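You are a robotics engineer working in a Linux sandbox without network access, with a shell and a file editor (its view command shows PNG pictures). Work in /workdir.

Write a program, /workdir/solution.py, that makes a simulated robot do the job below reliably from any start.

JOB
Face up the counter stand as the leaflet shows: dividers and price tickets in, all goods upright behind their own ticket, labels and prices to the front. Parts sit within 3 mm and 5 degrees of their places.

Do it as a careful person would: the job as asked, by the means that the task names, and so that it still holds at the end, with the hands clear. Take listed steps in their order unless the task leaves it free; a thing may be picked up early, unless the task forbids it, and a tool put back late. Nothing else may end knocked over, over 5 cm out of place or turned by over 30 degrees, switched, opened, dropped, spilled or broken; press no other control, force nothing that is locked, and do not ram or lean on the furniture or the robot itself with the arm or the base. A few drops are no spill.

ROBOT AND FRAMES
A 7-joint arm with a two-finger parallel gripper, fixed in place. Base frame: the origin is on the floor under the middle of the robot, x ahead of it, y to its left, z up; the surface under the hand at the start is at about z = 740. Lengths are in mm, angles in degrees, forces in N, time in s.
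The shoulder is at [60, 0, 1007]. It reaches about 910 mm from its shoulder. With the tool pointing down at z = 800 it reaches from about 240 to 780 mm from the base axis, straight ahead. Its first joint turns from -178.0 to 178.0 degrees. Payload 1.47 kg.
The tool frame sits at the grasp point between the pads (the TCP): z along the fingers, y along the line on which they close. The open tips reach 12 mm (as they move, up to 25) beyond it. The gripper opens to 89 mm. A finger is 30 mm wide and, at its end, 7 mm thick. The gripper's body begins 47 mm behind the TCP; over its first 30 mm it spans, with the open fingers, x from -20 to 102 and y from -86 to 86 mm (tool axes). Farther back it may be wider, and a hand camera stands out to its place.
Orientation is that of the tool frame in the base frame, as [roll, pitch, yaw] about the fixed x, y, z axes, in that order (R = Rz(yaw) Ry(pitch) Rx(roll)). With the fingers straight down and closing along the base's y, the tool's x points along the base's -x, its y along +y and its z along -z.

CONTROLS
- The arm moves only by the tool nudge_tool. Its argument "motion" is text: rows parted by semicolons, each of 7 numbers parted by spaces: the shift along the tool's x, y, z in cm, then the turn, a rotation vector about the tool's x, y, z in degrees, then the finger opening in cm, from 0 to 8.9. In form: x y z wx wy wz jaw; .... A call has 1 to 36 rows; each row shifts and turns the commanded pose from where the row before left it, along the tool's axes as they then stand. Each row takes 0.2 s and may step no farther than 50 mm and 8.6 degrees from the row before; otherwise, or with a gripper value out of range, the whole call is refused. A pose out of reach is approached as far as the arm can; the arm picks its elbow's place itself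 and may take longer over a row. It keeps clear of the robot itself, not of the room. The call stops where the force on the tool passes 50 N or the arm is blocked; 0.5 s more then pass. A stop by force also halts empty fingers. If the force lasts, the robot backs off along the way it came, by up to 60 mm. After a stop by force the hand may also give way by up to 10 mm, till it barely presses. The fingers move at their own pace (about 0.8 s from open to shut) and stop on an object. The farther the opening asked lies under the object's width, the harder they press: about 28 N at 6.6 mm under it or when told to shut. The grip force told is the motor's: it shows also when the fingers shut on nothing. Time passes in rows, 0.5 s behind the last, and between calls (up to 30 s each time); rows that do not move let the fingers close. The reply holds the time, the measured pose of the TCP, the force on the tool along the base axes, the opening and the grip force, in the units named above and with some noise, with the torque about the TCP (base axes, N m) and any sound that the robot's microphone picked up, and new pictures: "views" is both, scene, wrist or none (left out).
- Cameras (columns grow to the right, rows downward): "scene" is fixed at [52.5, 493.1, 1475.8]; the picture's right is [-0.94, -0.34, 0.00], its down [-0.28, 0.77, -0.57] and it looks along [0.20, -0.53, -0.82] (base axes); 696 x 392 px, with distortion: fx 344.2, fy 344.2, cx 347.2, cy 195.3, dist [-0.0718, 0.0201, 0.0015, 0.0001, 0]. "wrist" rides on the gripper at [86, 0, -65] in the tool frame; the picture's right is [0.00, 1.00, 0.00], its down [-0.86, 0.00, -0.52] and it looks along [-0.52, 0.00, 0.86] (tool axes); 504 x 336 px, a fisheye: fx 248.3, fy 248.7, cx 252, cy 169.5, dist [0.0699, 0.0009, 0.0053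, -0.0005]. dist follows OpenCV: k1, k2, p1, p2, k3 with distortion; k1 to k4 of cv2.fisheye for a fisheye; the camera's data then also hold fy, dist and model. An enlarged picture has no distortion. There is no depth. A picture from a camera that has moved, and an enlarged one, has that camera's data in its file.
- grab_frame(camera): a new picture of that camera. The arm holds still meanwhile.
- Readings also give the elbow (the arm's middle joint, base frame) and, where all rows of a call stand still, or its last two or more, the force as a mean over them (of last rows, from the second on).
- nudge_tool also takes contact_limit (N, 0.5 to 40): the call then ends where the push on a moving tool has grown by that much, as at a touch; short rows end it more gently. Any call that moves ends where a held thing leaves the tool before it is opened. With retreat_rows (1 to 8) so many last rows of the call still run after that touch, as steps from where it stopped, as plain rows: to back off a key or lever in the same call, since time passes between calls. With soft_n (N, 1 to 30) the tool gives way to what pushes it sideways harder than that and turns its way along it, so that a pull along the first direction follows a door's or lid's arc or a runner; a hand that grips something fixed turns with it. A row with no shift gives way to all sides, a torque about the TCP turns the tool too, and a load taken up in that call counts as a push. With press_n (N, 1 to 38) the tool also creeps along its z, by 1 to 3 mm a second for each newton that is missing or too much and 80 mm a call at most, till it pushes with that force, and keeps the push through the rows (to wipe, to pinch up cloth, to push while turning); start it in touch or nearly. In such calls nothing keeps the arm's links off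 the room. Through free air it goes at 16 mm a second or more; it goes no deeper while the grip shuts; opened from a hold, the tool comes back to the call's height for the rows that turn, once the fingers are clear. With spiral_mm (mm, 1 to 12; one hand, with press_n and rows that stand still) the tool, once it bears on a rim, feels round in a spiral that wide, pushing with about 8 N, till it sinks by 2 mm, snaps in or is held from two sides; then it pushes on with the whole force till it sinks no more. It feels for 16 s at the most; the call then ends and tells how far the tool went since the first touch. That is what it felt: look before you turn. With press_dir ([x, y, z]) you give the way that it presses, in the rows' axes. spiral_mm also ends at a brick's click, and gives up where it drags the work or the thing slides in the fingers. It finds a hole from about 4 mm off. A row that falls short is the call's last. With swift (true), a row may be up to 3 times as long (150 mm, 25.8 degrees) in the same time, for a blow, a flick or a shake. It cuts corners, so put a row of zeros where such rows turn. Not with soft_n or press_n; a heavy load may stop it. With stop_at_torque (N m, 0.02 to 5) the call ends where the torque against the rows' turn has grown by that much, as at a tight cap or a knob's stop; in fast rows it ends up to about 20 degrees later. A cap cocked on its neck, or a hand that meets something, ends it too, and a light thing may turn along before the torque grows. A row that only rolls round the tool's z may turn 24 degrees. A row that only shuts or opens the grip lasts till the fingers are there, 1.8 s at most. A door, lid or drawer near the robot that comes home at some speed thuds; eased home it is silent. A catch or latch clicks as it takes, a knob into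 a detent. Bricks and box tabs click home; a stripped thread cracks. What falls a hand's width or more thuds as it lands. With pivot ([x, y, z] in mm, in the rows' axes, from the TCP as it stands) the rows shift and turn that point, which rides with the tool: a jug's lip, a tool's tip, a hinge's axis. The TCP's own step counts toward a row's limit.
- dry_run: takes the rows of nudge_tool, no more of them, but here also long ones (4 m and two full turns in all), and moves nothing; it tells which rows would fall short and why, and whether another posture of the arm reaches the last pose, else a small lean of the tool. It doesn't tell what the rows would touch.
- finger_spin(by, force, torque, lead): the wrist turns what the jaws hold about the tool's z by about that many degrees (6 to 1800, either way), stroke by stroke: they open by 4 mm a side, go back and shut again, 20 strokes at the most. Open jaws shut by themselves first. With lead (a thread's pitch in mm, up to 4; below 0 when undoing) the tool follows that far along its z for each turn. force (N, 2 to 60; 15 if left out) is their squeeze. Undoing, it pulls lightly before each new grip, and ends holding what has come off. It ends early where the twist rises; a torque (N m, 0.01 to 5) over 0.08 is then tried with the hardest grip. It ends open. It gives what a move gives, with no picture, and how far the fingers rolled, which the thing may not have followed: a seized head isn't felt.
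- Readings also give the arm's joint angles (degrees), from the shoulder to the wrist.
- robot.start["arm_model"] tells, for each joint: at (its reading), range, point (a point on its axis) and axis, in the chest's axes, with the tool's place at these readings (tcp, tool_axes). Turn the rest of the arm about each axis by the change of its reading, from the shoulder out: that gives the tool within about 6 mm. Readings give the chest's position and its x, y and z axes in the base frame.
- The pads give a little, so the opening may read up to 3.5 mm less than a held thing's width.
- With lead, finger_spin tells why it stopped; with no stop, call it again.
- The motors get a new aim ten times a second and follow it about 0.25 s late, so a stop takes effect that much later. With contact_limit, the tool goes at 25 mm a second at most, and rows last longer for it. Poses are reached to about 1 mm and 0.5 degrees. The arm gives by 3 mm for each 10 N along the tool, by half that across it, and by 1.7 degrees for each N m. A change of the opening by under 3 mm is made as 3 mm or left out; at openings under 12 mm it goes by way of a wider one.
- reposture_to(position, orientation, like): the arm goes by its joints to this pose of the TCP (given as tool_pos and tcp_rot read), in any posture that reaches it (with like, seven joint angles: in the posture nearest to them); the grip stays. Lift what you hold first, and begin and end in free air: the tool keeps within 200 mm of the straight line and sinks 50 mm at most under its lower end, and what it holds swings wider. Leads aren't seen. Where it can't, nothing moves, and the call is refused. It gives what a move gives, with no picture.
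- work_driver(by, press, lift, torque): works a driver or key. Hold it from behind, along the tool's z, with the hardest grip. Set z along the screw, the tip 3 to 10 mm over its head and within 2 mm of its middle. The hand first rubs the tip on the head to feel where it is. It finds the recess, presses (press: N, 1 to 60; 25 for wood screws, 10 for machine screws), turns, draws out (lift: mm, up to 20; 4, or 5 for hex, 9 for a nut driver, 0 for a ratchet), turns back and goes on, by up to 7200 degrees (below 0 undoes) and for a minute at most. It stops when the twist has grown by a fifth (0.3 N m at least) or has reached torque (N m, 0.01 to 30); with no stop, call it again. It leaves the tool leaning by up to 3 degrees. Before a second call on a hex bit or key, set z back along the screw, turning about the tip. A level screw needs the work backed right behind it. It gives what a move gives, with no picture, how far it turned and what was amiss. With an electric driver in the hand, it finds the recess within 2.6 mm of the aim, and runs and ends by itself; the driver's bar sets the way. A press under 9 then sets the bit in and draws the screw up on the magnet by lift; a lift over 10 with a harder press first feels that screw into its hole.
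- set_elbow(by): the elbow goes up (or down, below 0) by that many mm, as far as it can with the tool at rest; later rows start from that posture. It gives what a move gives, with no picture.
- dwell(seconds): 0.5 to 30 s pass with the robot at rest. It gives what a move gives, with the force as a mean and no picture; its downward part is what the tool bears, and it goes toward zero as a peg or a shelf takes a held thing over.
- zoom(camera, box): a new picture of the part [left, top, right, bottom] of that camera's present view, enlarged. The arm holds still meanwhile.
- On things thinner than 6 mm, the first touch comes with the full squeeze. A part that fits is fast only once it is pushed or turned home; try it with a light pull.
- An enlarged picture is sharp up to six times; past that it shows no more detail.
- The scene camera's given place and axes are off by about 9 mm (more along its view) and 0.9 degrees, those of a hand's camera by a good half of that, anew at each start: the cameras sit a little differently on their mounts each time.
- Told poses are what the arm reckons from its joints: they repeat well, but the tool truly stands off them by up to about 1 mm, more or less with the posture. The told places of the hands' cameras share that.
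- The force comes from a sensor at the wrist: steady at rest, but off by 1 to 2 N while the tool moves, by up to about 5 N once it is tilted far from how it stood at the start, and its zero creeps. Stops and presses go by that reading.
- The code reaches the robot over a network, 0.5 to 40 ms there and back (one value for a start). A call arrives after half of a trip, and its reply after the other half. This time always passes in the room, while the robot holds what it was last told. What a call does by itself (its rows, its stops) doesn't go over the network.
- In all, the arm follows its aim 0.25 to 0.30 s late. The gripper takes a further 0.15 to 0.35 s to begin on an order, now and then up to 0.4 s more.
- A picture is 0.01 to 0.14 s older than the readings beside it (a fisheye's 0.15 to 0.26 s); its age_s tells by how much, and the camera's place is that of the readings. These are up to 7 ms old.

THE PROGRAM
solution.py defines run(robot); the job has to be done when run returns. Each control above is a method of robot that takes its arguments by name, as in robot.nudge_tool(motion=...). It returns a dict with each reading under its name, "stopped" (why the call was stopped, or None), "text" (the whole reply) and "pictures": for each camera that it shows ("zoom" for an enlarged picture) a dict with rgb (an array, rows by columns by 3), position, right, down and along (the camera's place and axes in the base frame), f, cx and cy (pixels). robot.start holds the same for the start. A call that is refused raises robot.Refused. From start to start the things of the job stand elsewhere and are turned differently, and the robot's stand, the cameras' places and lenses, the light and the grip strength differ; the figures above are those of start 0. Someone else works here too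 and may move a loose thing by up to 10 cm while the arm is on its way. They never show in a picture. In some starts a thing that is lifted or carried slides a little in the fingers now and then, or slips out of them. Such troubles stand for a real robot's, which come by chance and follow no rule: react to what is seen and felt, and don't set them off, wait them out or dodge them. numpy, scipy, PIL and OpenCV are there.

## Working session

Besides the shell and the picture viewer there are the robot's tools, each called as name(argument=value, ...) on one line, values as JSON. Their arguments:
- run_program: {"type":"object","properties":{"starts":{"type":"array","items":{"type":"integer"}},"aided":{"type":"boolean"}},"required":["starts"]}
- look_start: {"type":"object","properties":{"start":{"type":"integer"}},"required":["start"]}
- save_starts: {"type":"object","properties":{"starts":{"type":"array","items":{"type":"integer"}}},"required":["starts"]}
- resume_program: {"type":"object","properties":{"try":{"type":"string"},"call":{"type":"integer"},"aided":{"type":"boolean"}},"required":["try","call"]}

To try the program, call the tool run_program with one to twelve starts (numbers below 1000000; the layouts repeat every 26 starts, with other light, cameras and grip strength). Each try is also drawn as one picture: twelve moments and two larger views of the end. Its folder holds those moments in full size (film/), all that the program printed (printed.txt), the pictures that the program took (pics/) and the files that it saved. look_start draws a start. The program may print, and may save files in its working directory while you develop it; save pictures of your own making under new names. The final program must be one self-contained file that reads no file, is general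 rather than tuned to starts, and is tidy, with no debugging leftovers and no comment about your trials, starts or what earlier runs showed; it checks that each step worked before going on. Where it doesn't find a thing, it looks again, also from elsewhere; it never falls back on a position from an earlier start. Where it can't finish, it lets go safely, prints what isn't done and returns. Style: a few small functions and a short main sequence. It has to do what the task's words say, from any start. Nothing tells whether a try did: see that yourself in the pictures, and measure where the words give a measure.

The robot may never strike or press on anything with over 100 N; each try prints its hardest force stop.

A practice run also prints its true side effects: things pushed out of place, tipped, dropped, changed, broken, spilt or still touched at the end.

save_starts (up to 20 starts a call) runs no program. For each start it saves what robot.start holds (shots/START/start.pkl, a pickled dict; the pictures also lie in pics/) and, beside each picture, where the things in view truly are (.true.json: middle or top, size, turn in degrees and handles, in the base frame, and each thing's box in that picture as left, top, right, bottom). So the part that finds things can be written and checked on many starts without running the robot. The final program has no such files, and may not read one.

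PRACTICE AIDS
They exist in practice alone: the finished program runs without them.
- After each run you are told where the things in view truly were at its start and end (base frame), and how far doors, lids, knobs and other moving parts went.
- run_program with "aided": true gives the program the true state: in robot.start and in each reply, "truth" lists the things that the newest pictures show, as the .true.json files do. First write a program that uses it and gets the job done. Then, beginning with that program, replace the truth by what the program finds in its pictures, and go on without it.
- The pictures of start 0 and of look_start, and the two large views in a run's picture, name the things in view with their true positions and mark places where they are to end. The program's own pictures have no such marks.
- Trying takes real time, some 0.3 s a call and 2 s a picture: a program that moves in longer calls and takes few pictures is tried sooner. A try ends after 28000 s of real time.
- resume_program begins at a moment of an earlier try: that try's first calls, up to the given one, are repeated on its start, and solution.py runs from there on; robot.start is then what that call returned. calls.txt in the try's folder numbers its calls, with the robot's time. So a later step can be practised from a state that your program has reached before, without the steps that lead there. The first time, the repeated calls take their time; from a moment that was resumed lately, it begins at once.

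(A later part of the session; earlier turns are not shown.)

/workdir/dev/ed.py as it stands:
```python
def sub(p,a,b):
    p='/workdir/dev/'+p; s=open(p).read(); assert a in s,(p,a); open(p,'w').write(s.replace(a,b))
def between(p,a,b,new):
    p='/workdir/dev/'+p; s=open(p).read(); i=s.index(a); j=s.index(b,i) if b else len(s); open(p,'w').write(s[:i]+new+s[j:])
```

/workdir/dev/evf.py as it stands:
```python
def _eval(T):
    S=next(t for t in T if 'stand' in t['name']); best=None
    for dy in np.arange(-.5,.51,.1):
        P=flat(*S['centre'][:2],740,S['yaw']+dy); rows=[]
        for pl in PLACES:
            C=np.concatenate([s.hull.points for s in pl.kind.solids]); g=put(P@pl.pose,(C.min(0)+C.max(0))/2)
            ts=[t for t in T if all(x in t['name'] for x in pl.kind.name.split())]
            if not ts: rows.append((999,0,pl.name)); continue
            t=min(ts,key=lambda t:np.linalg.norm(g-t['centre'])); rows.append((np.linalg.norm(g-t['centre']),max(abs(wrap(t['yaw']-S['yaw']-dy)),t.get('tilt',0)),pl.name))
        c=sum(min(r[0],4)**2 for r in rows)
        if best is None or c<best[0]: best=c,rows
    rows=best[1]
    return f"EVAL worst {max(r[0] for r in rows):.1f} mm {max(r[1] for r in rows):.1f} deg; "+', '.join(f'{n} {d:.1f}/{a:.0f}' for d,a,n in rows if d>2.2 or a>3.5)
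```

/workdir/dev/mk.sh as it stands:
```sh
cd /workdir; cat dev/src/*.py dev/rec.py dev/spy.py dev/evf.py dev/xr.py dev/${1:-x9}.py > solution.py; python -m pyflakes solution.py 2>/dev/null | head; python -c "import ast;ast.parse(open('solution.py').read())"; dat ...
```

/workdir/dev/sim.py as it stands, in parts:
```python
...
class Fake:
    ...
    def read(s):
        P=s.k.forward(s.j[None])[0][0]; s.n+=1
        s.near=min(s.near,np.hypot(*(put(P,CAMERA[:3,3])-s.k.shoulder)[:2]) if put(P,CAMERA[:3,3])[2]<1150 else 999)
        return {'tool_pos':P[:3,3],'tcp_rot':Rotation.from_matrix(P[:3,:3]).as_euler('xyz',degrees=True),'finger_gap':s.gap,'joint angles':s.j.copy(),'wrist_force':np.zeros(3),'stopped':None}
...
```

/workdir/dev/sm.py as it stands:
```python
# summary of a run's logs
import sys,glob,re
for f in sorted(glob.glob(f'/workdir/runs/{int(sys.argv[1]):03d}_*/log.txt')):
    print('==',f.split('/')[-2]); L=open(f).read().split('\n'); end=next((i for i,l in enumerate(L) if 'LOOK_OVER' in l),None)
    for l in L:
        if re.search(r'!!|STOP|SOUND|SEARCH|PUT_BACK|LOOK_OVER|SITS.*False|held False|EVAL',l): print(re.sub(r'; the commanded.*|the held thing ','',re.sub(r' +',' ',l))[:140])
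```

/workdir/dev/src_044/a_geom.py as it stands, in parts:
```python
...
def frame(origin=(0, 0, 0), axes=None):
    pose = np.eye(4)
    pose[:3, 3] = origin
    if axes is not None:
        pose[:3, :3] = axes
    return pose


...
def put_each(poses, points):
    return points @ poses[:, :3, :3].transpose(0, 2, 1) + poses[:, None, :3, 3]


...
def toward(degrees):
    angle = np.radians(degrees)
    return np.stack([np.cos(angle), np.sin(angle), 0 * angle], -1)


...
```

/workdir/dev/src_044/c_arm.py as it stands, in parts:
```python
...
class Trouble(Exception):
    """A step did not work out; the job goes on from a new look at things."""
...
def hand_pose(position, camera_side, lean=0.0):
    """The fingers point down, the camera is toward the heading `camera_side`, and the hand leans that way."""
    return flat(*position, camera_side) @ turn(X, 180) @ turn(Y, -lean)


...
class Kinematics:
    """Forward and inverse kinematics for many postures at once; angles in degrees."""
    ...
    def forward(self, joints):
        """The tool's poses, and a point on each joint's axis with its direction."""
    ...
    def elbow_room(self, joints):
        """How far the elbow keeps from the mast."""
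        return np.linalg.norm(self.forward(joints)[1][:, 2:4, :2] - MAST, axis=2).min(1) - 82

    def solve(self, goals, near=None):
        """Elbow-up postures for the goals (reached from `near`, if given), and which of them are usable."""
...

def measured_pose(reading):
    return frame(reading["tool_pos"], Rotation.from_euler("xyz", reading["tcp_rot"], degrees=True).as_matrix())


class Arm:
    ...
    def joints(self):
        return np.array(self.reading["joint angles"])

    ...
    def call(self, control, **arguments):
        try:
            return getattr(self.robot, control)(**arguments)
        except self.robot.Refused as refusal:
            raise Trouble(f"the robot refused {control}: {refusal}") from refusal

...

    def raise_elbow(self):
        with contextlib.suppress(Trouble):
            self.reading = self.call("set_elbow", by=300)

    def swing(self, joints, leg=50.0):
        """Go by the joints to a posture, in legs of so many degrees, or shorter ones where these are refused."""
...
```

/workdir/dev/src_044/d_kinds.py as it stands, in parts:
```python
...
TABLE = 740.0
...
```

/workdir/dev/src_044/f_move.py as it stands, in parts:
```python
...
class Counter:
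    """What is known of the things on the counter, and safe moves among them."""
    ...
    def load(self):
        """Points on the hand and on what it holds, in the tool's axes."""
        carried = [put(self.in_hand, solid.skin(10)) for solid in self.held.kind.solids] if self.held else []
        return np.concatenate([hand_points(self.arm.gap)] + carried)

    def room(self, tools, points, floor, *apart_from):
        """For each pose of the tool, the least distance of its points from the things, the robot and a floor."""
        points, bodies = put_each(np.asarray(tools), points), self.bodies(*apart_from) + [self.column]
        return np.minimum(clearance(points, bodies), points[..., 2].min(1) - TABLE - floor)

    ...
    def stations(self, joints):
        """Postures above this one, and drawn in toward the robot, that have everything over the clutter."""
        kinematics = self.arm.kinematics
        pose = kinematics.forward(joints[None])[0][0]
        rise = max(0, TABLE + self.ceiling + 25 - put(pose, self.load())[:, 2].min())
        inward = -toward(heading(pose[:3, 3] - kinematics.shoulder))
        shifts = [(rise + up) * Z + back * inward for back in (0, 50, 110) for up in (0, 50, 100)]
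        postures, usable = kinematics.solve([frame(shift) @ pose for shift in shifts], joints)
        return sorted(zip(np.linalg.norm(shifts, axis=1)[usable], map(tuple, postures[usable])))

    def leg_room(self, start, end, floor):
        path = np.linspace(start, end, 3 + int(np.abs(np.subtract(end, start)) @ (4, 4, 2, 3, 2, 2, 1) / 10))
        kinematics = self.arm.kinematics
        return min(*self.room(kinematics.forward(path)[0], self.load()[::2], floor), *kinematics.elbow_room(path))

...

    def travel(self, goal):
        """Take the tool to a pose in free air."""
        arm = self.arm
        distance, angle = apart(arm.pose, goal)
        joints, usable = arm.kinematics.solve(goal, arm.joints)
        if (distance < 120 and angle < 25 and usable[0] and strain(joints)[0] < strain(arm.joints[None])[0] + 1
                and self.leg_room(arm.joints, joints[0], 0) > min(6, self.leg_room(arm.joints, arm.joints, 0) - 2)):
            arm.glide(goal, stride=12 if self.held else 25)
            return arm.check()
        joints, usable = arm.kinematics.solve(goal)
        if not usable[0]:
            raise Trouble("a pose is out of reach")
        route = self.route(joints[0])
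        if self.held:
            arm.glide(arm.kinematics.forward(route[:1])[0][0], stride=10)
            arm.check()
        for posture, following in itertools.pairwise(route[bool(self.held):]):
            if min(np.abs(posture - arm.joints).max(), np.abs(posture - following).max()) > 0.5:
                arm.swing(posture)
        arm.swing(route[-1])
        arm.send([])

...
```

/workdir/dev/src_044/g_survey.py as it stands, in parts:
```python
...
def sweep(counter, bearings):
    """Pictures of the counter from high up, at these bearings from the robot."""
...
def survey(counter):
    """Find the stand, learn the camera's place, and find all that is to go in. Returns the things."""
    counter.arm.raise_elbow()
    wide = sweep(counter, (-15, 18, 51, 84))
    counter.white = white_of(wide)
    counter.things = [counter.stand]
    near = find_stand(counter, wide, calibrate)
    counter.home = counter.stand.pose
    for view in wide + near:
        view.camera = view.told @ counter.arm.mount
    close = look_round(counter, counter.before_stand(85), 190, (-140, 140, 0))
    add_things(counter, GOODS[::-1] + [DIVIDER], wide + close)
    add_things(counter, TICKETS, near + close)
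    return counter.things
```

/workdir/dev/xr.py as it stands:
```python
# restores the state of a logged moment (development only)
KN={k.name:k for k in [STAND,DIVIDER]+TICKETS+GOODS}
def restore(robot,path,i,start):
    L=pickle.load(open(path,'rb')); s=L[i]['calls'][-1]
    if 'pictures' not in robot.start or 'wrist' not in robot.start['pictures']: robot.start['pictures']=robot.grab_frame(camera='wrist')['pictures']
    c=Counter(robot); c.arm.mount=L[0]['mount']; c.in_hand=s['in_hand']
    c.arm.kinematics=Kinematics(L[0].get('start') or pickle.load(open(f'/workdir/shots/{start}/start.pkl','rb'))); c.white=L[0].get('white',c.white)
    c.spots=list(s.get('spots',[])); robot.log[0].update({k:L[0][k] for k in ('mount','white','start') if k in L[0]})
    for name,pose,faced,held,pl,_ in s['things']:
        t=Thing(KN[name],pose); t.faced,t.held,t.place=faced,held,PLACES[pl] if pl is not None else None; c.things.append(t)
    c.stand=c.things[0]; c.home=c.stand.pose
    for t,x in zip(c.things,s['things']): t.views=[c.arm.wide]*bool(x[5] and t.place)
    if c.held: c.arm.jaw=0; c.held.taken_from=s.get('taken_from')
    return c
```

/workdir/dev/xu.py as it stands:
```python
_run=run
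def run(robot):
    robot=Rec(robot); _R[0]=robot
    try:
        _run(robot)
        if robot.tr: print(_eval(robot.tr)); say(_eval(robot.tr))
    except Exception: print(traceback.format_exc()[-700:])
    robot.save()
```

```bash
cd /workdir/dev; python sm.py 45; cat dl.py; cat > t_start.py <<'E'
from dl import *
import glob
for f in sorted(glob.glob('/workdir/shots/*/start.pkl'),key=lambda f:int(f.split('/')[-2])):
    s=pickle.load(open(f,'rb')); K=Kinematics(s); j=np.array(s['joint angles'])
    print(f.split('/')[-2],j.round(),np.round(s['tool_pos']),np.round(s['elbow']),K.elbow_room(j[None]).round())
E
python t_start.py; cat ../runs/045_start20/calls.txt
```

```text
== 045_start2
 104 #54 p14 !! plan the place is out of reach 
 437 #265 p56 !! leave the sugar ticket met something on its way in 
 455 #274 p58 !! leave the sugar ticket met something on its way in 
 604 #375 p80 !! plan no grip takes the salt jar to its place 
 634 #391 p83 !! take the salt jar is not seen under the hand 0.00
 702 #434 p92 SITS back salt jar False [-0.4 -2.3 -0.2 0. 0. 0. ]
 745 #462 p99 SITS back salt jar False [-1.3 -2.3 -0.2 0. 0. -0.4]
 1502 #921 p191 LOOK_OVER []
 1502 #921 p191 EVAL worst 2.5 mm 2.0 deg; back soy sauce bottle 2.5/2
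== 045_start20
 1 #1 p1 !! survey no clear way 
 2 #2 p1 !! survey no clear way 
 3 #3 p1 !! survey no clear way 
 4 #4 p1 !! survey no clear way 
 5 #5 p1 !! survey no clear way 
 5 #5 p1 EVAL worst 326.4 mm 126.5 deg; divider 1 177.7/104, divider 2 184.3/104, divider 3 213.5/104, soy sauce ticket 244.5/14, vinegar ti
== 045_start23
 1171 #721 p149 LOOK_OVER []
 1171 #721 p149 EVAL worst 1.9 mm 1.9 deg; 
== 045_start9
 624 #405 p88 SITS back sugar jar False [-2.3 -1.8 -0. -0. -0. 3.5]
 648 #420 p92 !! leave the sugar jar met something on its way in 
 654 #425 p93 !! leave the sugar jar met something on its way in 
 680 #443 p97 SITS back sugar jar False [-0.2 4.5 0. -0. -0. 4.6]
 850 #550 p120 !! inspect the vinegar bottle is not where it was 0.24
 885 #571 p124 SEARCHED vinegar bottle [(array([593., 212., 767.]), np.False_), (array([222., 726., 819.]), np.True_)]
 1063 #685 p147 PUT_BACK None
 1063 #685 p147 !! take the sugar jar slid too far in the fingers 
 1092 #704 p150 STOP nudge_tool stopped in row 3: left the tool
 1094 #705 p150 !! take the sugar jar slipped out 0.87
 1432 #913 p190 LOOK_OVER []
 1432 #913 p190 EVAL worst 1.4 mm 2.9 deg; 
import glob,pickle,sys,os,time,json
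for _f in sorted(glob.glob('/workdir/dev/src/*.py')):
    exec(compile(open(_f).read(),_f,'exec'))
from mont import mont,load,bgr
np.set_printoptions(precision=2,suppress=True,linewidth=170)
def draw(v,P,col=(0,0,255),im=None,k=2):
    if im is None:
        im=np.clip(v.rgb[...,::-1]*235/np.percentile(v.rgb,99),0,255).astype(np.uint8)
        im=cv2.resize(im,None,fx=k,fy=k,interpolation=cv2.INTER_CUBIC)
    if len(P):
        uv=v.pixels(P) if P.shape[1]==3 else P
        for u in uv:
            if np.abs(u).max()<5000: cv2.circle(im,tuple(int(round(((c+.5)*k-.5)*16)) for c in u),18,col,-1,cv2.LINE_AA,4)
    return im
_vi=View.__init__
def _init(self,p,m,g): _vi(self,p,m,g); self.rgb=p['rgb'].astype(np.float32)
View.__init__=_init
0 [  79.  -48.  -47.  120.  -34.   96. -141.] [ 405.   28. 1080.] [  60. -198. 1229.] [329.]
1 [  61.   -1.    2.  110.   -0.   70. -117.] [ 277.  421. 1012.] [  82.   43. 1301.] [146.]
2 [  82.  -60.  -49.  126.  -41.   99. -136.] [ 391.    8. 1049.] [  67. -239. 1184.] [367.]
3 [  65.  -15.    2.  113.    0.   82. -114.] [ 219.  366. 1089.] [  47.  -23. 1303.] [169.]
4 [-36. -26.   1. 119.   0.  87. 145.] [ 344. -192. 1105.] [  -4.   47. 1294.] [39.]
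5 [ 85.  -5.   1. 108.   0.  76. -94.] [  92.  454. 1051.] [  61.   28. 1303.] [140.]
6 [  52.  -17.    0.  126.    0.   71. -128.] [ 299.  309. 1018.] [  38.  -27. 1303.] [167.]
7 [  58.  -29.  -27.  117.  -13.   89. -145.] [ 382.  128. 1110.] [  28.  -98. 1286.] [224.]
8 [  85.  -27.  -50.  120.  -21.   78. -137.] [ 422.  164. 1039.] [  92. -106. 1283.] [262.]
9 [  67.  -18.   -1.  128.   -0.   70. -113.] [ 214.  350. 1011.] [  45.  -39. 1302.] [180.]
10 [  41.   -8.  -11.  105.   -2.   83. -150.] [ 441.  212. 1092.] [  73.   -2. 1304.] [162.]
11 [  74.  -44.  -38.  123.  -26.   94. -138.] [ 370.   78. 1094.] [  43. -176. 1247.] [301.]
12 [  84.  -56.  -45.  117.  -37.  105. -137.] [ 392.    9. 1108.] [  74. -223. 1203.] [357.]
13 [  99.  -50.  -57.  105.  -41.  103. -138.] [ 462.   31. 1106.] [ 134. -197. 1217.] [362.]
14 [  76.  -10.    1.  114.    0.   76. -103.] [ 154.  417. 1048.] [  60.    1. 1305.] [158.]
15 [  58.  -18.    4.  129.    1.   69. -119.] [ 239.  338. 1002.] [  36.  -33. 1302.] [170.]
16 [  74.    0.    2.  110.    0.   70. -104.] [ 179.  464. 1006.] [  74.   53. 1300.] [133.]
17 [  73.  -18.  -41.  121.  -13.   73. -143.] [ 427.  180. 1024.] [  76.  -63. 1297.] [218.]
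18 [  77.  -54.  -39.  124.  -31.  100. -135.] [ 357.   40. 1094.] [  44. -214. 1213.] [338.]
19 [  36.    1.    2.  102.    0.   77. -141.] [ 439.  304. 1050.] [ 106.   37. 1299.] [159.]
20 [-52. -28.   0. 132.   0.  75. 128.] [ 269. -265. 1032.] [   5.   70. 1291.] [24.]
21 [  71.  -15.    0.  116.    0.   79. -108.] [ 188.  382. 1068.] [  52.  -23. 1304.] [172.]
22 [  81.  -55.  -43.  126.  -35.   98. -133.] [ 371.   46. 1074.] [  62. -221. 1207.] [350.]
23 [  79.  -52.  -45.  123.  -34.   97. -138.] [ 388.   33. 1078.] [  57. -210. 1218.] [339.]
24 [  88.  -36.  -59.  114.  -31.   87. -144.] [ 463.   61. 1060.] [  99. -154. 1258.] [304.]
25 [-33. -18.  16. 120.   5.  78. 161.] [ 438. -100. 1056.] [  32.   35. 1301.] [73.]
27 [  74.  -24.    1.  130.    0.   74. -105.] [ 153.  343. 1029.] [  40.  -68. 1296.] [202.]
30 [  64.  -51.  -46.  124.  -34.   96. -153.] [ 388.  -53. 1071.] [   3. -200. 1220.] [307.]
31 [  45.   -4.    0.  102.    0.   82. -134.] [ 380.  327. 1083.] [  82.   23. 1303.] [159.]
52 [-37. -21.  11. 118.   4.  83. 152.] [ 400. -154. 1085.] [  22.   41. 1299.] [59.]
53 [  40.  -12.    2.  109.    0.   83. -138.] [ 370.  278. 1094.] [  52.   -5. 1305.] [157.]
60 [  67.  -35.  -32.  129.  -18.   82. -138.] [ 368.  133. 1052.] [  34. -131. 1273.] [257.]
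61 [  55.   -8.    1.  111.    0.   77. -124.] [ 304.  365. 1054.] [  66.   11. 1304.] [155.]
62 [  69.  -11.    2.  110.    0.   81. -109.] [ 198.  398. 1080.] [  57.   -5. 1305.] [160.]
73 [-106.  -71.   41.  117.   45.  118.  116.] [ 369.  -50. 1105.] [ 168.  243. 1141.] [171.]
1 0.9 s set_elbow
2 2.0 s set_elbow
3 3.0 s set_elbow
4 4.1 s set_elbow
5 5.1 s set_elbow
```

```bash
cd /workdir/dev; cat sim.py | head -70; cat lay.py | head -40
```

```text
# offline run of the motion planning with perfect sight
from t_find import *
from lay import layout
G=fill.__globals__
class Fake:
    class Refused(Exception): pass
    def __init__(s,n):
        s.start=pickle.load(open(f'/workdir/shots/{n}/start.pkl','rb')); s.k=Kinematics(s.start); s.j=np.array(s.start['joint angles']); s.gap=89.; s.notes=[]; s.c=None; s.n=0; s.near=999; s.width=0; s.time=0
    def read(s):
        P=s.k.forward(s.j[None])[0][0]; s.n+=1
        s.near=min(s.near,np.hypot(*(put(P,CAMERA[:3,3])-s.k.shoulder)[:2]) if put(P,CAMERA[:3,3])[2]<1150 else 999)
        return {'tool_pos':P[:3,3],'tcp_rot':Rotation.from_matrix(P[:3,:3]).as_euler('xyz',degrees=True),'finger_gap':s.gap,'joint angles':s.j.copy(),'wrist_force':np.zeros(3),'stopped':None}
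    def nudge_tool(s,motion,**k):
        P=s.k.forward(s.j[None])[0][0]; rows=[np.array(r.split(),float) for r in motion.split(';')]; path=[]
        for r in rows: P=P@small(np.r_[r[:3]*10,r[3:6]]); path.append(P)
        s.time+=0.2*len(rows)+.5
        s.gap=max(rows[-1][6]*10,s.width)
        if apart(P,path[0])[0]>0.01 or np.abs(rows[0][:6]).max()>0:
            for Q in path[7::8]+[P]:
                j,ok=s.k.solve(Q,s.j); s.j=j[0]
                if apart(s.k.forward(j)[0][0],Q)[0]>1.5: s.notes.append('SHORT'); break
        return s.read()
    def set_elbow(s,by): return s.read()
    def reposture_to(s,like,**k): s.j=np.array(like); s.time+=2.2; return s.read()
Arm.snap=lambda s,p=None:None
G['measure']=lambda *a:True; G['measure_stand']=lambda *a:None; G['measure_resting']=lambda *a:1
def read_print(th,*a): th.faced=True
def measure_held(c,*a): c.held.pose=c.arm.pose@c.in_hand
def touch_down(*a): return True
_take=take
def take(c,th,m): c.arm.robot.width=m.width; _take(c,th,m)
_plan=plan
def plan(c,th,place):
    m=_plan(c,th,place); Gs=[Grip(m.grip,m.width,0)]; g=c.stand.pose@place.pose if m.place else m.goal
    c.arm.robot.notes.append(f'{"" if m.place else "S"}{np.degrees(np.arccos(-m.grip[2,2])):.0f}:{awkwardness(c,th,th.pose,Gs)[0]:.0f}+{awkwardness(c,th,g,Gs)[0]:.0f}'); return m
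_ds=draw_stand_in
def draw_stand_in(c): c.arm.robot.width=3.4; _ds(c)
G.update(read_print=read_print,measure_held=measure_held,touch_down=touch_down,take=take,plan=plan)
def setup(n,rng,move=0):
    T=layout(n); r=Fake(n); c=Counter(r)
    c.stand.pose=true_thing(STAND,match(STAND,T)[0]).pose; c.things=[c.stand]; c.home=c.stand.pose
    for k,_ in KINDS[1:]:
        for t in match(k,T):
            th=true_thing(k,t)
            if not th.upright: th.pose=th.pose@turn(Z,180*(th.pose[2,1]<0))
            c.things.append(th)
    return r,c
if __name__=='__main__':
  import builtins
  for n in eval(sys.argv[1]):
    r,c=setup(n,np.random.default_rng(n)); t0=time.time(); G['print']=lambda *a:r.notes.append('<'+a[0][:60]+'>')
    c.arm.swing(r.k.solve(hand_pose((400,100,1070),20,-47))[0][0])
    for place in sorted(PLACES,key=lambda p:(p.rank,-c.distance(p))):
        if not fill(c,place): r.notes.append('FAIL')
    try: look_at_stand(c)
    except Trouble as t: r.notes.append(str(t))
    N=[k if (m:=len(list(g)))==1 else f'{k}x{m}' for k,g in itertools.groupby(r.notes)]
    builtins.print(n,' '.join(N),f'| near {r.near:.0f} calls {r.n} sim {r.time:.0f} cpu {time.time()-t0:.0f}s',flush=True)
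import json,glob,pickle,numpy as np
def layout(s):
    T=[]
    for f in sorted(glob.glob(f'/workdir/shots/{s}/**/*.true.json',recursive=True)):
        d=json.load(open(f)); d=d['things'] if isinstance(d,dict) else d
        for t in d:
            if not any(t['name']==u['name'] and np.linalg.norm(np.subtract(t['centre'],u['centre']))<10 for u in T): T.append(t)
    return T
if __name__=='__main__':
  N=set()
  for s in range(26):
    t=layout(s); st=pickle.load(open(f'/workdir/shots/{s}/start.pkl','rb')); N|={x['name'] for x in t}
    S=next(x for x in t if 'stand' in x['name']); c=np.array(S['centre']); J=[x for x in t if any(w in x['name'] for w in ('jar','bottle','divider','ticket')) and 'rack' not in x['name']]
    b=np.degrees(np.arctan2(c[1],c[0]-60))
    print(s,len(J),c,S['yaw'],'r',round(np.hypot(c[0]-60,c[1])),'bear',round(b),'front-vs-robot',round((S['yaw']-90-b)%360-180),'lying',[x['name'][:8] for x in t if x.get('tilt',0)>45], 'r',[f(round(np.hypot(x['centre'][0]-60,x['centre'][1])) for x in J) for f in (min,max)])
  print(sorted(N))
```

save_starts(starts=[200,201,202,203,204,205,206,207,208,209,210,211,212,213,214,215,216,217,218,219])

```text
shots/200: start.pkl, pics/000_scene.true.json, pics/000_wrist.true.json
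shots/201: start.pkl, pics/000_scene.true.json, pics/000_wrist.true.json
shots/202: start.pkl, pics/000_scene.true.json, pics/000_wrist.true.json
shots/203: start.pkl, pics/000_scene.true.json, pics/000_wrist.true.json
shots/204: start.pkl, pics/000_scene.true.json, pics/000_wrist.true.json
shots/205: start.pkl, pics/000_scene.true.json, pics/000_wrist.true.json
shots/206: start.pkl, pics/000_scene.true.json, pics/000_wrist.true.json
shots/207: start.pkl, pics/000_scene.true.json, pics/000_wrist.true.json
shots/208: start.pkl, pics/000_scene.true.json, pics/000_wrist.true.json
shots/209: start.pkl, pics/000_scene.true.json, pics/000_wrist.true.json
shots/210: start.pkl, pics/000_scene.true.json, pics/000_wrist.true.json
shots/211: start.pkl, pics/000_scene.true.json, pics/000_wrist.true.json
shots/212: start.pkl, pics/000_scene.true.json, pics/000_wrist.true.json
shots/213: start.pkl, pics/000_scene.true.json, pics/000_wrist.true.json
shots/214: start.pkl, pics/000_scene.true.json, pics/000_wrist.true.json
shots/215: start.pkl, pics/000_scene.true.json, pics/000_wrist.true.json
shots/216: start.pkl, pics/000_scene.true.json, pics/000_wrist.true.json
shots/217: start.pkl, pics/000_scene.true.json, pics/000_wrist.true.json
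shots/218: start.pkl, pics/000_scene.true.json, pics/000_wrist.true.json
shots/219: start.pkl, pics/000_scene.true.json, pics/000_wrist.true.json
```

```bash
cd /workdir/dev; export OMP_NUM_THREADS=1 OPENBLAS_NUM_THREADS=1; cat > t_start.py <<'E'
from sim import *
import glob
def raised_joints(K,j):
    # emulate set_elbow: move along the self motion while the elbow rises and keeps off the mast
    P=K.forward(j[None])[0][0]
    for _ in range(200):
        best=None
        for s in (1,-1):
            n=j.copy(); n[2]+=s*1.0; n[0]-=s*.7
            q,ok=K.solve(P,n); e=K.forward(q)[1][0,3,2]
            if e>K.forward(j[None])[1][0,3,2]+0.003 and K.elbow_room(q)[0]>3 and (best is None or e>best[0]): best=e,q[0]
        if best is None: break
        j=best[1]
    return j
S=sorted(int(f.split('/')[-2]) for f in glob.glob('/workdir/shots/*/start.pkl'))
for n in S:
    r=Fake(n); out=[]
    j0=r.j.copy()
    for j in (j0,raised_joints(r.k,j0)):
        r.j=j.copy(); c=Counter(r); c.arm.reading=r.read()
        try: sweep(c,(-15,18)); out.append('ok')
        except Trouble as t: out.append(str(t))
    if n>=200 or out!=['ok','ok']: print(n,j0.round(),j.round(),np.round(r.start['tool_pos']),r.k.elbow_room(np.array([j0,j])).round(),out,flush=True)
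E
time python t_start.py
```

```text
0 [  79.  -48.  -47.  120.  -34.   96. -141.] [   5.  -26.   -0.  123.   -0.   83. -175.] [ 405.   28. 1080.] [329. 113.] ['ok', 'no clear way']
2 [  82.  -60.  -49.  126.  -41.   99. -136.] [   2.  -29.   -0.  130.   -0.   79. -178.] [ 391.    8. 1049.] [367. 103.] ['ok', 'no clear way']
12 [  84.  -56.  -45.  117.  -37.  105. -137.] [   2.  -28.   -0.  120.    0.   88. -178.] [ 392.    9. 1108.] [357. 103.] ['ok', 'no clear way']
13 [  99.  -50.  -57.  105.  -41.  103. -138.] [   5.  -14.   -1.  109.   -0.   85. -175.] [ 462.   31. 1106.] [362. 124.] ['ok', 'no clear way']
18 [  77.  -54.  -39.  124.  -31.  100. -135.] [   8.  -34.   -0.  127.   -0.   87. -172.] [ 357.   40. 1094.] [338. 119.] ['ok', 'no clear way']
20 [-52. -28.   0. 132.   0.  75. 128.] [-52. -28.   0. 132.   0.  75. 128.] [ 269. -265. 1032.] [24. 24.] ['no clear way', 'no clear way']
23 [  79.  -52.  -45.  123.  -34.   97. -138.] [   6.  -29.   -0.  126.   -0.   83. -174.] [ 388.   33. 1078.] [339. 114.] ['ok', 'no clear way']
30 [  64.  -51.  -46.  124.  -34.   96. -153.] [  -9.  -28.   -0.  127.   -0.   82. -189.] [ 388.  -53. 1071.] [307.  78.] ['ok', 'no clear way']
73 [-106.  -71.   41.  117.   45.  118.  116.] [-69. -44.  37. 121.  25.  96. 142.] [ 369.  -50. 1105.] [171.   4.] ['no clear way', 'no clear way']
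200 [  42.    2.    2.  100.   -0.   78. -136.] [  42.    2.    2.  100.   -0.   78. -136.] [ 413.  338. 1058.] [159. 159.] ['ok', 'ok']
201 [  79.  -21.  -44.  114.  -14.   81. -141.] [  27.  -14.   -1.  115.   -0.   79. -154.] [ 427.  179. 1070.] [231. 152.] ['ok', 'ok']
202 [-65.  -6.  -0. 104.   0.  82. 115.] [-65.  -6.  -0. 104.   0.  82. 115.] [ 248. -408. 1083.] [131. 131.] ['no clear way', 'no clear way']
203 [  66.  -21.    2.  132.    1.   69. -112.] [  68.  -21.    1.  132.    0.   69. -111.] [ 193.  344. 1000.] [185. 187.] ['ok', 'ok']
204 [  67.  -15.   -0.  109.   -0.   86. -114.] [  67.  -15.   -0.  109.   -0.   86. -114.] [ 220.  364. 1110.] [171. 171.] ['ok', 'ok']
205 [  32.    1.    4.  107.   -0.   72. -144.] [  32.    1.    4.  107.   -0.   72. -144.] [ 451.  285. 1018.] [160. 160.] ['ok', 'ok']
206 [  86.  -36.  -56.  112.  -30.   90. -145.] [   9.  -15.   -1.  114.   -0.   82. -172.] [ 456.   57. 1084.] [301. 128.] ['ok', 'ok']
207 [  28.   -4.    0.  106.   -0.   78. -152.] [  28.   -4.    0.  106.   -0.   78. -152.] [ 467.  214. 1061.] [155. 155.] ['ok', 'ok']
208 [-105.  -50.   74.  104.   47.   93.  144.] [-101.  -41.   77.  105.   40.   87.  150.] [ 534.   -0. 1030.] [137. 115.] ['no clear way', 'no clear way']
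209 [  70.  -55.  -53.  126.  -41.   94. -150.] [  -9.  -24.   -0.  129.   -0.   75. -190.] [ 410.  -61. 1035.] [331.  84.] ['ok', 'no clear way']
210 [  44.    2.    2.   96.    0.   82. -134.] [  44.    2.    2.   96.    0.   82. -134.] [ 401.  352. 1080.] [158. 158.] ['ok', 'ok']
211 [  47.    2.    0.  100.    0.   77. -133.] [  47.    2.    0.  100.    0.   77. -133.] [ 396.  358. 1052.] [158. 158.] ['ok', 'ok']
212 [-28.  -2.   1.  98.   0.  84. 153.] [-28.  -2.   1.  98.   0.  84. 153.] [ 477. -208. 1098.] [148. 148.] ['ok', 'ok']
213 [  76.  -47.  -43.  120.  -30.   97. -140.] [   7.  -28.    0.  122.   -0.   86. -173.] [ 389.   40. 1096.] [317. 116.] ['ok', 'no clear way']
214 [  75.    6.    1.   92.   -0.   82. -104.] [  75.    6.    1.   92.   -0.   82. -104.] [ 187.  494. 1074.] [125. 125.] ['ok', 'ok']
215 [  90.  -36.  -61.  118.  -31.   83. -141.] [  12.  -13.   -1.  120.   -0.   74. -169.] [ 462.   80. 1036.] [306. 134.] ['ok', 'ok']
216 [-47. -14.  20. 114.   5.  78. 152.] [-24. -13.   1. 115.   0.  78. 156.] [ 439. -164. 1065.] [ 88. 100.] ['ok', 'ok']
217 [  79.   -0.    1.  107.    0.   73. -100.] [  79.   -0.    1.  107.    0.   73. -100.] [ 146.  469. 1028.] [131. 131.] ['ok', 'ok']
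218 [  82.  -46.  -59.  123.  -38.   86. -145.] [   1.  -17.   -0.  126.   -0.   71. -179.] [ 450.    6. 1020.] [327. 114.] ['ok', 'no clear way']
219 [  36.    1.    3.  104.   -0.   74. -141.] [  36.    1.    3.  104.   -0.   74. -141.] [ 438.  304. 1034.] [160. 160.] ['ok', 'ok']
real	1m4.138s
user	1m3.345s
sys	0m0.694s
```

```bash
cd /workdir/dev; export OMP_NUM_THREADS=1 OPENBLAS_NUM_THREADS=1; cat > t_s2.py <<'E'
from sim import *
for n in (202,208,20,73):
    r=Fake(n); c=Counter(r); K=r.k
    if n==202: print(K.limits.T)
    above = K.shoulder * (1, 1, 0) + (TABLE + 330) * Z
    poses = np.array([hand_pose(above + 340 * toward(b), b, -47) for b in (-15,18,51,84)])
    J,ok=K.solve(poses); print(J.round(),ok,K.elbow_room(J).round())
    g=J[ok][0]
    for end in (r.j,g):
        print([(round(l),np.round(v),round(c.leg_room(end,v,0))) for l,v in c.stations(end)][:3])
    path=np.linspace(r.j,g,12); print(K.elbow_room(path).round(), c.room(K.forward(path)[0],c.load(),136).round())
E
python t_s2.py; head -3 ../runs/045_start2/calls.txt; grep -o "joint angles[^]]*]" -r ../runs/045_start2/* | head -3; ls ../runs/045_start2
```

```text
[[-175. -116. -175.   -3. -175.  -95. -175.]
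 [ 175.  118.  175.  181.  175.  178.  175.]]
[[-15. -65.   0. 167.  -0.  31.   0.]
 [ 18. -65.   0. 167.  -0.  31.   0.]
 [ 51. -65.   0. 167.  -0.  31.   0.]
 [ 84. -65.   0. 167.  -0.  31.   0.]] [ True  True  True  True] [ 57. 183. 287. 361.]
[(0, array([-65.,  -6.,  -0., 104.,   0.,  82., 115.]), 40), (50, array([-65.,  -4.,  -0.,  94.,   0.,  90., 115.]), 40), (50, array([-65., -15.,  -0., 114.,  -0.,  82., 115.]), 40)]
[(0, array([-15., -65.,   0., 167.,  -0.,  31.,   0.]), 40), (50, array([-15., -64.,   0., 158.,  -0.,  38.,   0.]), 40), (50, array([-15., -82.,   0., 171.,  -0.,  44.,   0.]), 21)]
[131. 104.  77.  50.  25.   3. -11. -12.  -1.  18.  35.  57.] [40. 40. 40. 40. 40. 40. 40. 40. 40. 40. 40. 40.]
[[-15. -65.   0. 167.  -0.  31.   0.]
 [ 18. -65.   0. 167.  -0.  31.   0.]
 [ 51. -65.   0. 167.  -0.  31.   0.]
 [ 84. -65.   0. 167.  -0.  31.   0.]] [ True  True  True  True] [ 57. 183. 287. 361.]
[(0, array([-105.,  -50.,   74.,  104.,   47.,   93.,  144.]), 40), (50, array([-107.,  -47.,   72.,   96.,   44.,   99.,  146.]), 40), (50, array([-94., -52.,  65., 114.,  45.,  93., 142.]), 40)]
[(0, array([-15., -65.,   0., 167.,  -0.,  31.,   0.]), 40), (50, array([-15., -64.,   0., 158.,  -0.,  38.,   0.]), 40), (50, array([-15., -82.,   0., 171.,  -0.,  44.,   0.]), 21)]
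[137. 109.  80.  49.  17. -16. -50. -70. -62. -23.  17.  57.] [40. 40. 40. 40. 40. 40. 40. 40. 40. 40. 40. 40.]
[[-15. -65.  -0. 167.   0.  31.  -0.]
 [ 18. -65.  -0. 167.   0.  31.  -0.]
 [ 51. -65.  -0. 167.   0.  31.  -0.]
 [ 84. -65.  -0. 167.   0.  31.  -0.]] [ True  True  True  True] [ 57. 183. 287. 361.]
[(0, array([-52., -28.,   0., 132.,   0.,  75., 128.]), 24), (50, array([-52., -27.,   0., 124.,   0.,  83., 128.]), 24), (100, array([-52., -26.,   0., 114.,   0.,  91., 128.]), 24)]
[(0, array([-15., -65.,  -0., 167.,   0.,  31.,  -0.]), 40), (50, array([-15., -82.,  -0., 171.,   0.,  44.,  -0.]), 21), (50, array([-15., -64.,  -0., 158.,   0.,  38.,  -0.]), 40)]
[ 24.   8.  -6. -16. -21. -20. -12.   0.  14.  26.  41.  57.] [40. 40. 40. 40. 40. 40. 40. 40. 40. 40. 40. 40.]
[[-15. -65.   0. 167.  -0.  31.   0.]
 [ 18. -65.   0. 167.  -0.  31.   0.]
 [ 51. -65.   0. 167.  -0.  31.   0.]
 [ 84. -65.   0. 167.  -0.  31.   0.]] [ True  True  True  True] [ 57. 183. 287. 361.]
[(0, array([-106.,  -71.,   41.,  117.,   45.,  118.,  116.]), 40), (50, array([-109.,  -64.,   39.,  107.,   43.,  123.,  117.]), 40), (50, array([-102.,  -74.,   35.,  123.,   40.,  120.,  112.]), 40)]
[(0, array([-15., -65.,   0., 167.,  -0.,  31.,   0.]), 40), (50, array([-15., -64.,   0., 158.,  -0.,  38.,   0.]), 40), (50, array([-15., -82.,   0., 171.,  -0.,  44.,   0.]), 21)]
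[171. 137. 103.  68.  32.  -2. -35. -66. -55. -17.  20.  57.] [40. 40. 40. 40. 40. 40. 40. 40. 40. 40. 40. 40.]
1 1.6 s set_elbow
2 3.5 s reposture_to
3 5.3 s reposture_to
../runs/045_start2/solution.py:joint angles"]
calls.txt
film
film.png
log.pkl
log.txt
pics
printed.txt
solution.pygrep: ../runs/045_start2/log.pkl: binary file matches
```

```bash
cd /workdir/dev; export OMP_NUM_THREADS=1 OPENBLAS_NUM_THREADS=1; cat > e1.py <<'E'
from ed import *
sub('src/c_arm.py','''    def raise_elbow(self):
        with contextlib.suppress(Trouble):
            self.reading = self.call("set_elbow", by=300)

''','')
sub('src/g_survey.py','''    counter.arm.raise_elbow()
''','')
sub('src/c_arm.py','''def measured_pose(reading):''','''def tall(joints):
    """A posture near this one with the tool high and the upper arm upright, so that the elbow passes the mast."""
    return joints[0] + joints[2], 0, 0, 100, 0, 80, joints[6]


def measured_pose(reading):''')
sub('src/f_move.py','''        postures, usable = kinematics.solve([frame(shift) @ pose for shift in shifts], joints)
''','''        postures, usable = kinematics.solve([frame(shift) @ pose for shift in shifts], joints)
        usable[0] |= rise == 0
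''')
between('src/f_move.py','''        kinematics = self.arm.kinematics
        return min(*self.room(kinematics.forward(path)''','''    def travel(''','''        tools, elbow = self.arm.kinematics.forward(path)[0], self.arm.kinematics.elbow_room(path)
        return min(*self.room(tools, self.load()[::2], floor), *elbow[elbow < elbow[0]])

    def route(self, goal):
        """Postures that lead up, over everything and down to a posture."""
        start = self.arm.joints
        ends = [[(length, via) for length, via in self.stations(end)
                 if self.leg_room(end, via, 0) > min(6, self.leg_room(end, end, 0) - 2)] for end in (start, goal)]
        pairs = sorted(itertools.product(*ends), key=lambda pair: pair[0][0] + pair[1][0])
        ways = [(first, second) for (_, first), (_, second) in pairs]
        ways += [(first, tall(first), tall(second), second) for first, second in ways[:9]]
        for needed, way in itertools.product((14, 5), ways):
            if all(self.leg_room(a, b, self.ceiling - 14) > needed for a, b in itertools.pairwise(way)):
                return np.array([*way, goal])
        raise Trouble("no clear way")

''')
E
python e1.py; cat > t_start.py <<'E'
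from sim import *
import glob
S=sorted(int(f.split('/')[-2]) for f in glob.glob('/workdir/shots/*/start.pkl'))
for n in S:
    r=Fake(n); c=Counter(r); K=r.k
    above = K.shoulder * (1, 1, 0) + (TABLE + 330) * Z
    g=K.solve(hand_pose(above + 340 * toward(-15), -15, -47))[0][0]
    try: w=c.route(g)
    except Trouble as t: print(n,t); continue
    path=np.concatenate([np.linspace(a,b,30) for a,b in itertools.pairwise([r.j,*w])]); P=put_each(K.forward(path)[0],c.load())
    print(n,len(w),'low',P[...,2].min().round(),'far',np.hypot(P[...,0]-60,P[...,1]).max().round(),'elbow',K.elbow_room(path).min().round(),end=' | ')
E
time python t_start.py
```

```text
0 3 low 1050.0 far 411.0 elbow 57.0 | 1 3 low 999.0 far 559.0 elbow 57.0 | 2 3 low 1036.0 far 395.0 elbow 57.0 | 3 3 low 1047.0 far 487.0 elbow 57.0 | 4 3 low 1050.0 far 423.0 elbow 15.0 | 5 3 low 1038.0 far 545.0 elbow 57.0 | 6 3 low 1005.0 far 472.0 elbow 57.0 | 7 3 low 1048.0 far 416.0 elbow 57.0 | 8 3 low 1023.0 far 464.0 elbow 57.0 | 9 3 low 998.0 far 471.0 elbow 57.0 | 10 3 low 1050.0 far 502.0 elbow 57.0 | 11 3 low 1049.0 far 387.0 elbow 57.0 | 12 3 low 1050.0 far 394.0 elbow 57.0 | 13 3 low 1050.0 far 467.0 elbow 57.0 | 14 3 low 1035.0 far 518.0 elbow 57.0 | 15 3 low 989.0 far 469.0 elbow 57.0 | 16 3 low 992.0 far 568.0 elbow 57.0 | 17 3 low 1010.0 far 475.0 elbow 57.0 | 18 3 low 1050.0 far 374.0 elbow 57.0 | 19 3 low 1037.0 far 557.0 elbow 57.0 | 20 5 low 1019.0 far 598.0 elbow 24.0 | 21 3 low 1043.0 far 492.0 elbow 57.0 | 22 3 low 1050.0 far 380.0 elbow 57.0 | 23 3 low 1050.0 far 394.0 elbow 57.0 | 24 3 low 1046.0 far 473.0 elbow 57.0 | 25 3 low 1034.0 far 457.0 elbow 20.0 | 27 3 low 1015.0 far 445.0 elbow 57.0 | 30 3 low 1050.0 far 398.0 elbow 57.0 | 31 3 low 1050.0 far 534.0 elbow 57.0 | 52 3 low 1050.0 far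 444.0 elbow 14.0 | 53 3 low 1048.0 far 490.0 elbow 57.0 | 60 3 low 1029.0 far 407.0 elbow 57.0 | 61 3 low 1041.0 far 522.0 elbow 57.0 | 62 3 low 1048.0 far 510.0 elbow 57.0 | 73 5 low 1050.0 far 598.0 elbow 51.0 | 200 3 low 1045.0 far 564.0 elbow 57.0 | 201 3 low 1046.0 far 475.0 elbow 57.0 | 202 5 low 1050.0 far 597.0 elbow 51.0 | 203 3 low 987.0 far 457.0 elbow 57.0 | 204 3 low 1050.0 far 486.0 elbow 57.0 | 205 3 low 1005.0 far 552.0 elbow 57.0 | 206 3 low 1050.0 far 465.0 elbow 57.0 | 207 3 low 1047.0 far 527.0 elbow 57.0 | 208 5 low 1017.0 far 598.0 elbow 46.0 | 209 3 low 1023.0 far 421.0 elbow 57.0 | 210 3 low 1050.0 far 567.0 elbow 56.0 | 211 3 low 1038.0 far 568.0 elbow 57.0 | 212 3 low 1050.0 far 533.0 elbow 35.0 | 213 3 low 1050.0 far 397.0 elbow 57.0 | 214 3 low 1050.0 far 599.0 elbow 57.0 | 215 3 low 1023.0 far 476.0 elbow 57.0 | 216 5 low 1050.0 far 598.0 elbow 50.0 | 217 3 low 1015.0 far 567.0 elbow 57.0 | 218 3 low 1007.0 far 453.0 elbow 57.0 | 219 3 low 1022.0 far 556.0 elbow 57.0 | 
real	0m5.214s
user	0m5.053s
sys	0m0.140s
```

```bash
cd /workdir/dev; cat > xb.py <<'E'
def run(robot):
    counter=Counter(robot)
    sweep(counter,(-15,)); print(counter.arm.joints.round(), robot.n)
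E
cat xu.py >> xb.py; sed -i 's/if robot.tr: print/if 0: print/' xb.py; sh mk.sh xb
```

```text
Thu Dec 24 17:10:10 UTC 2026
```

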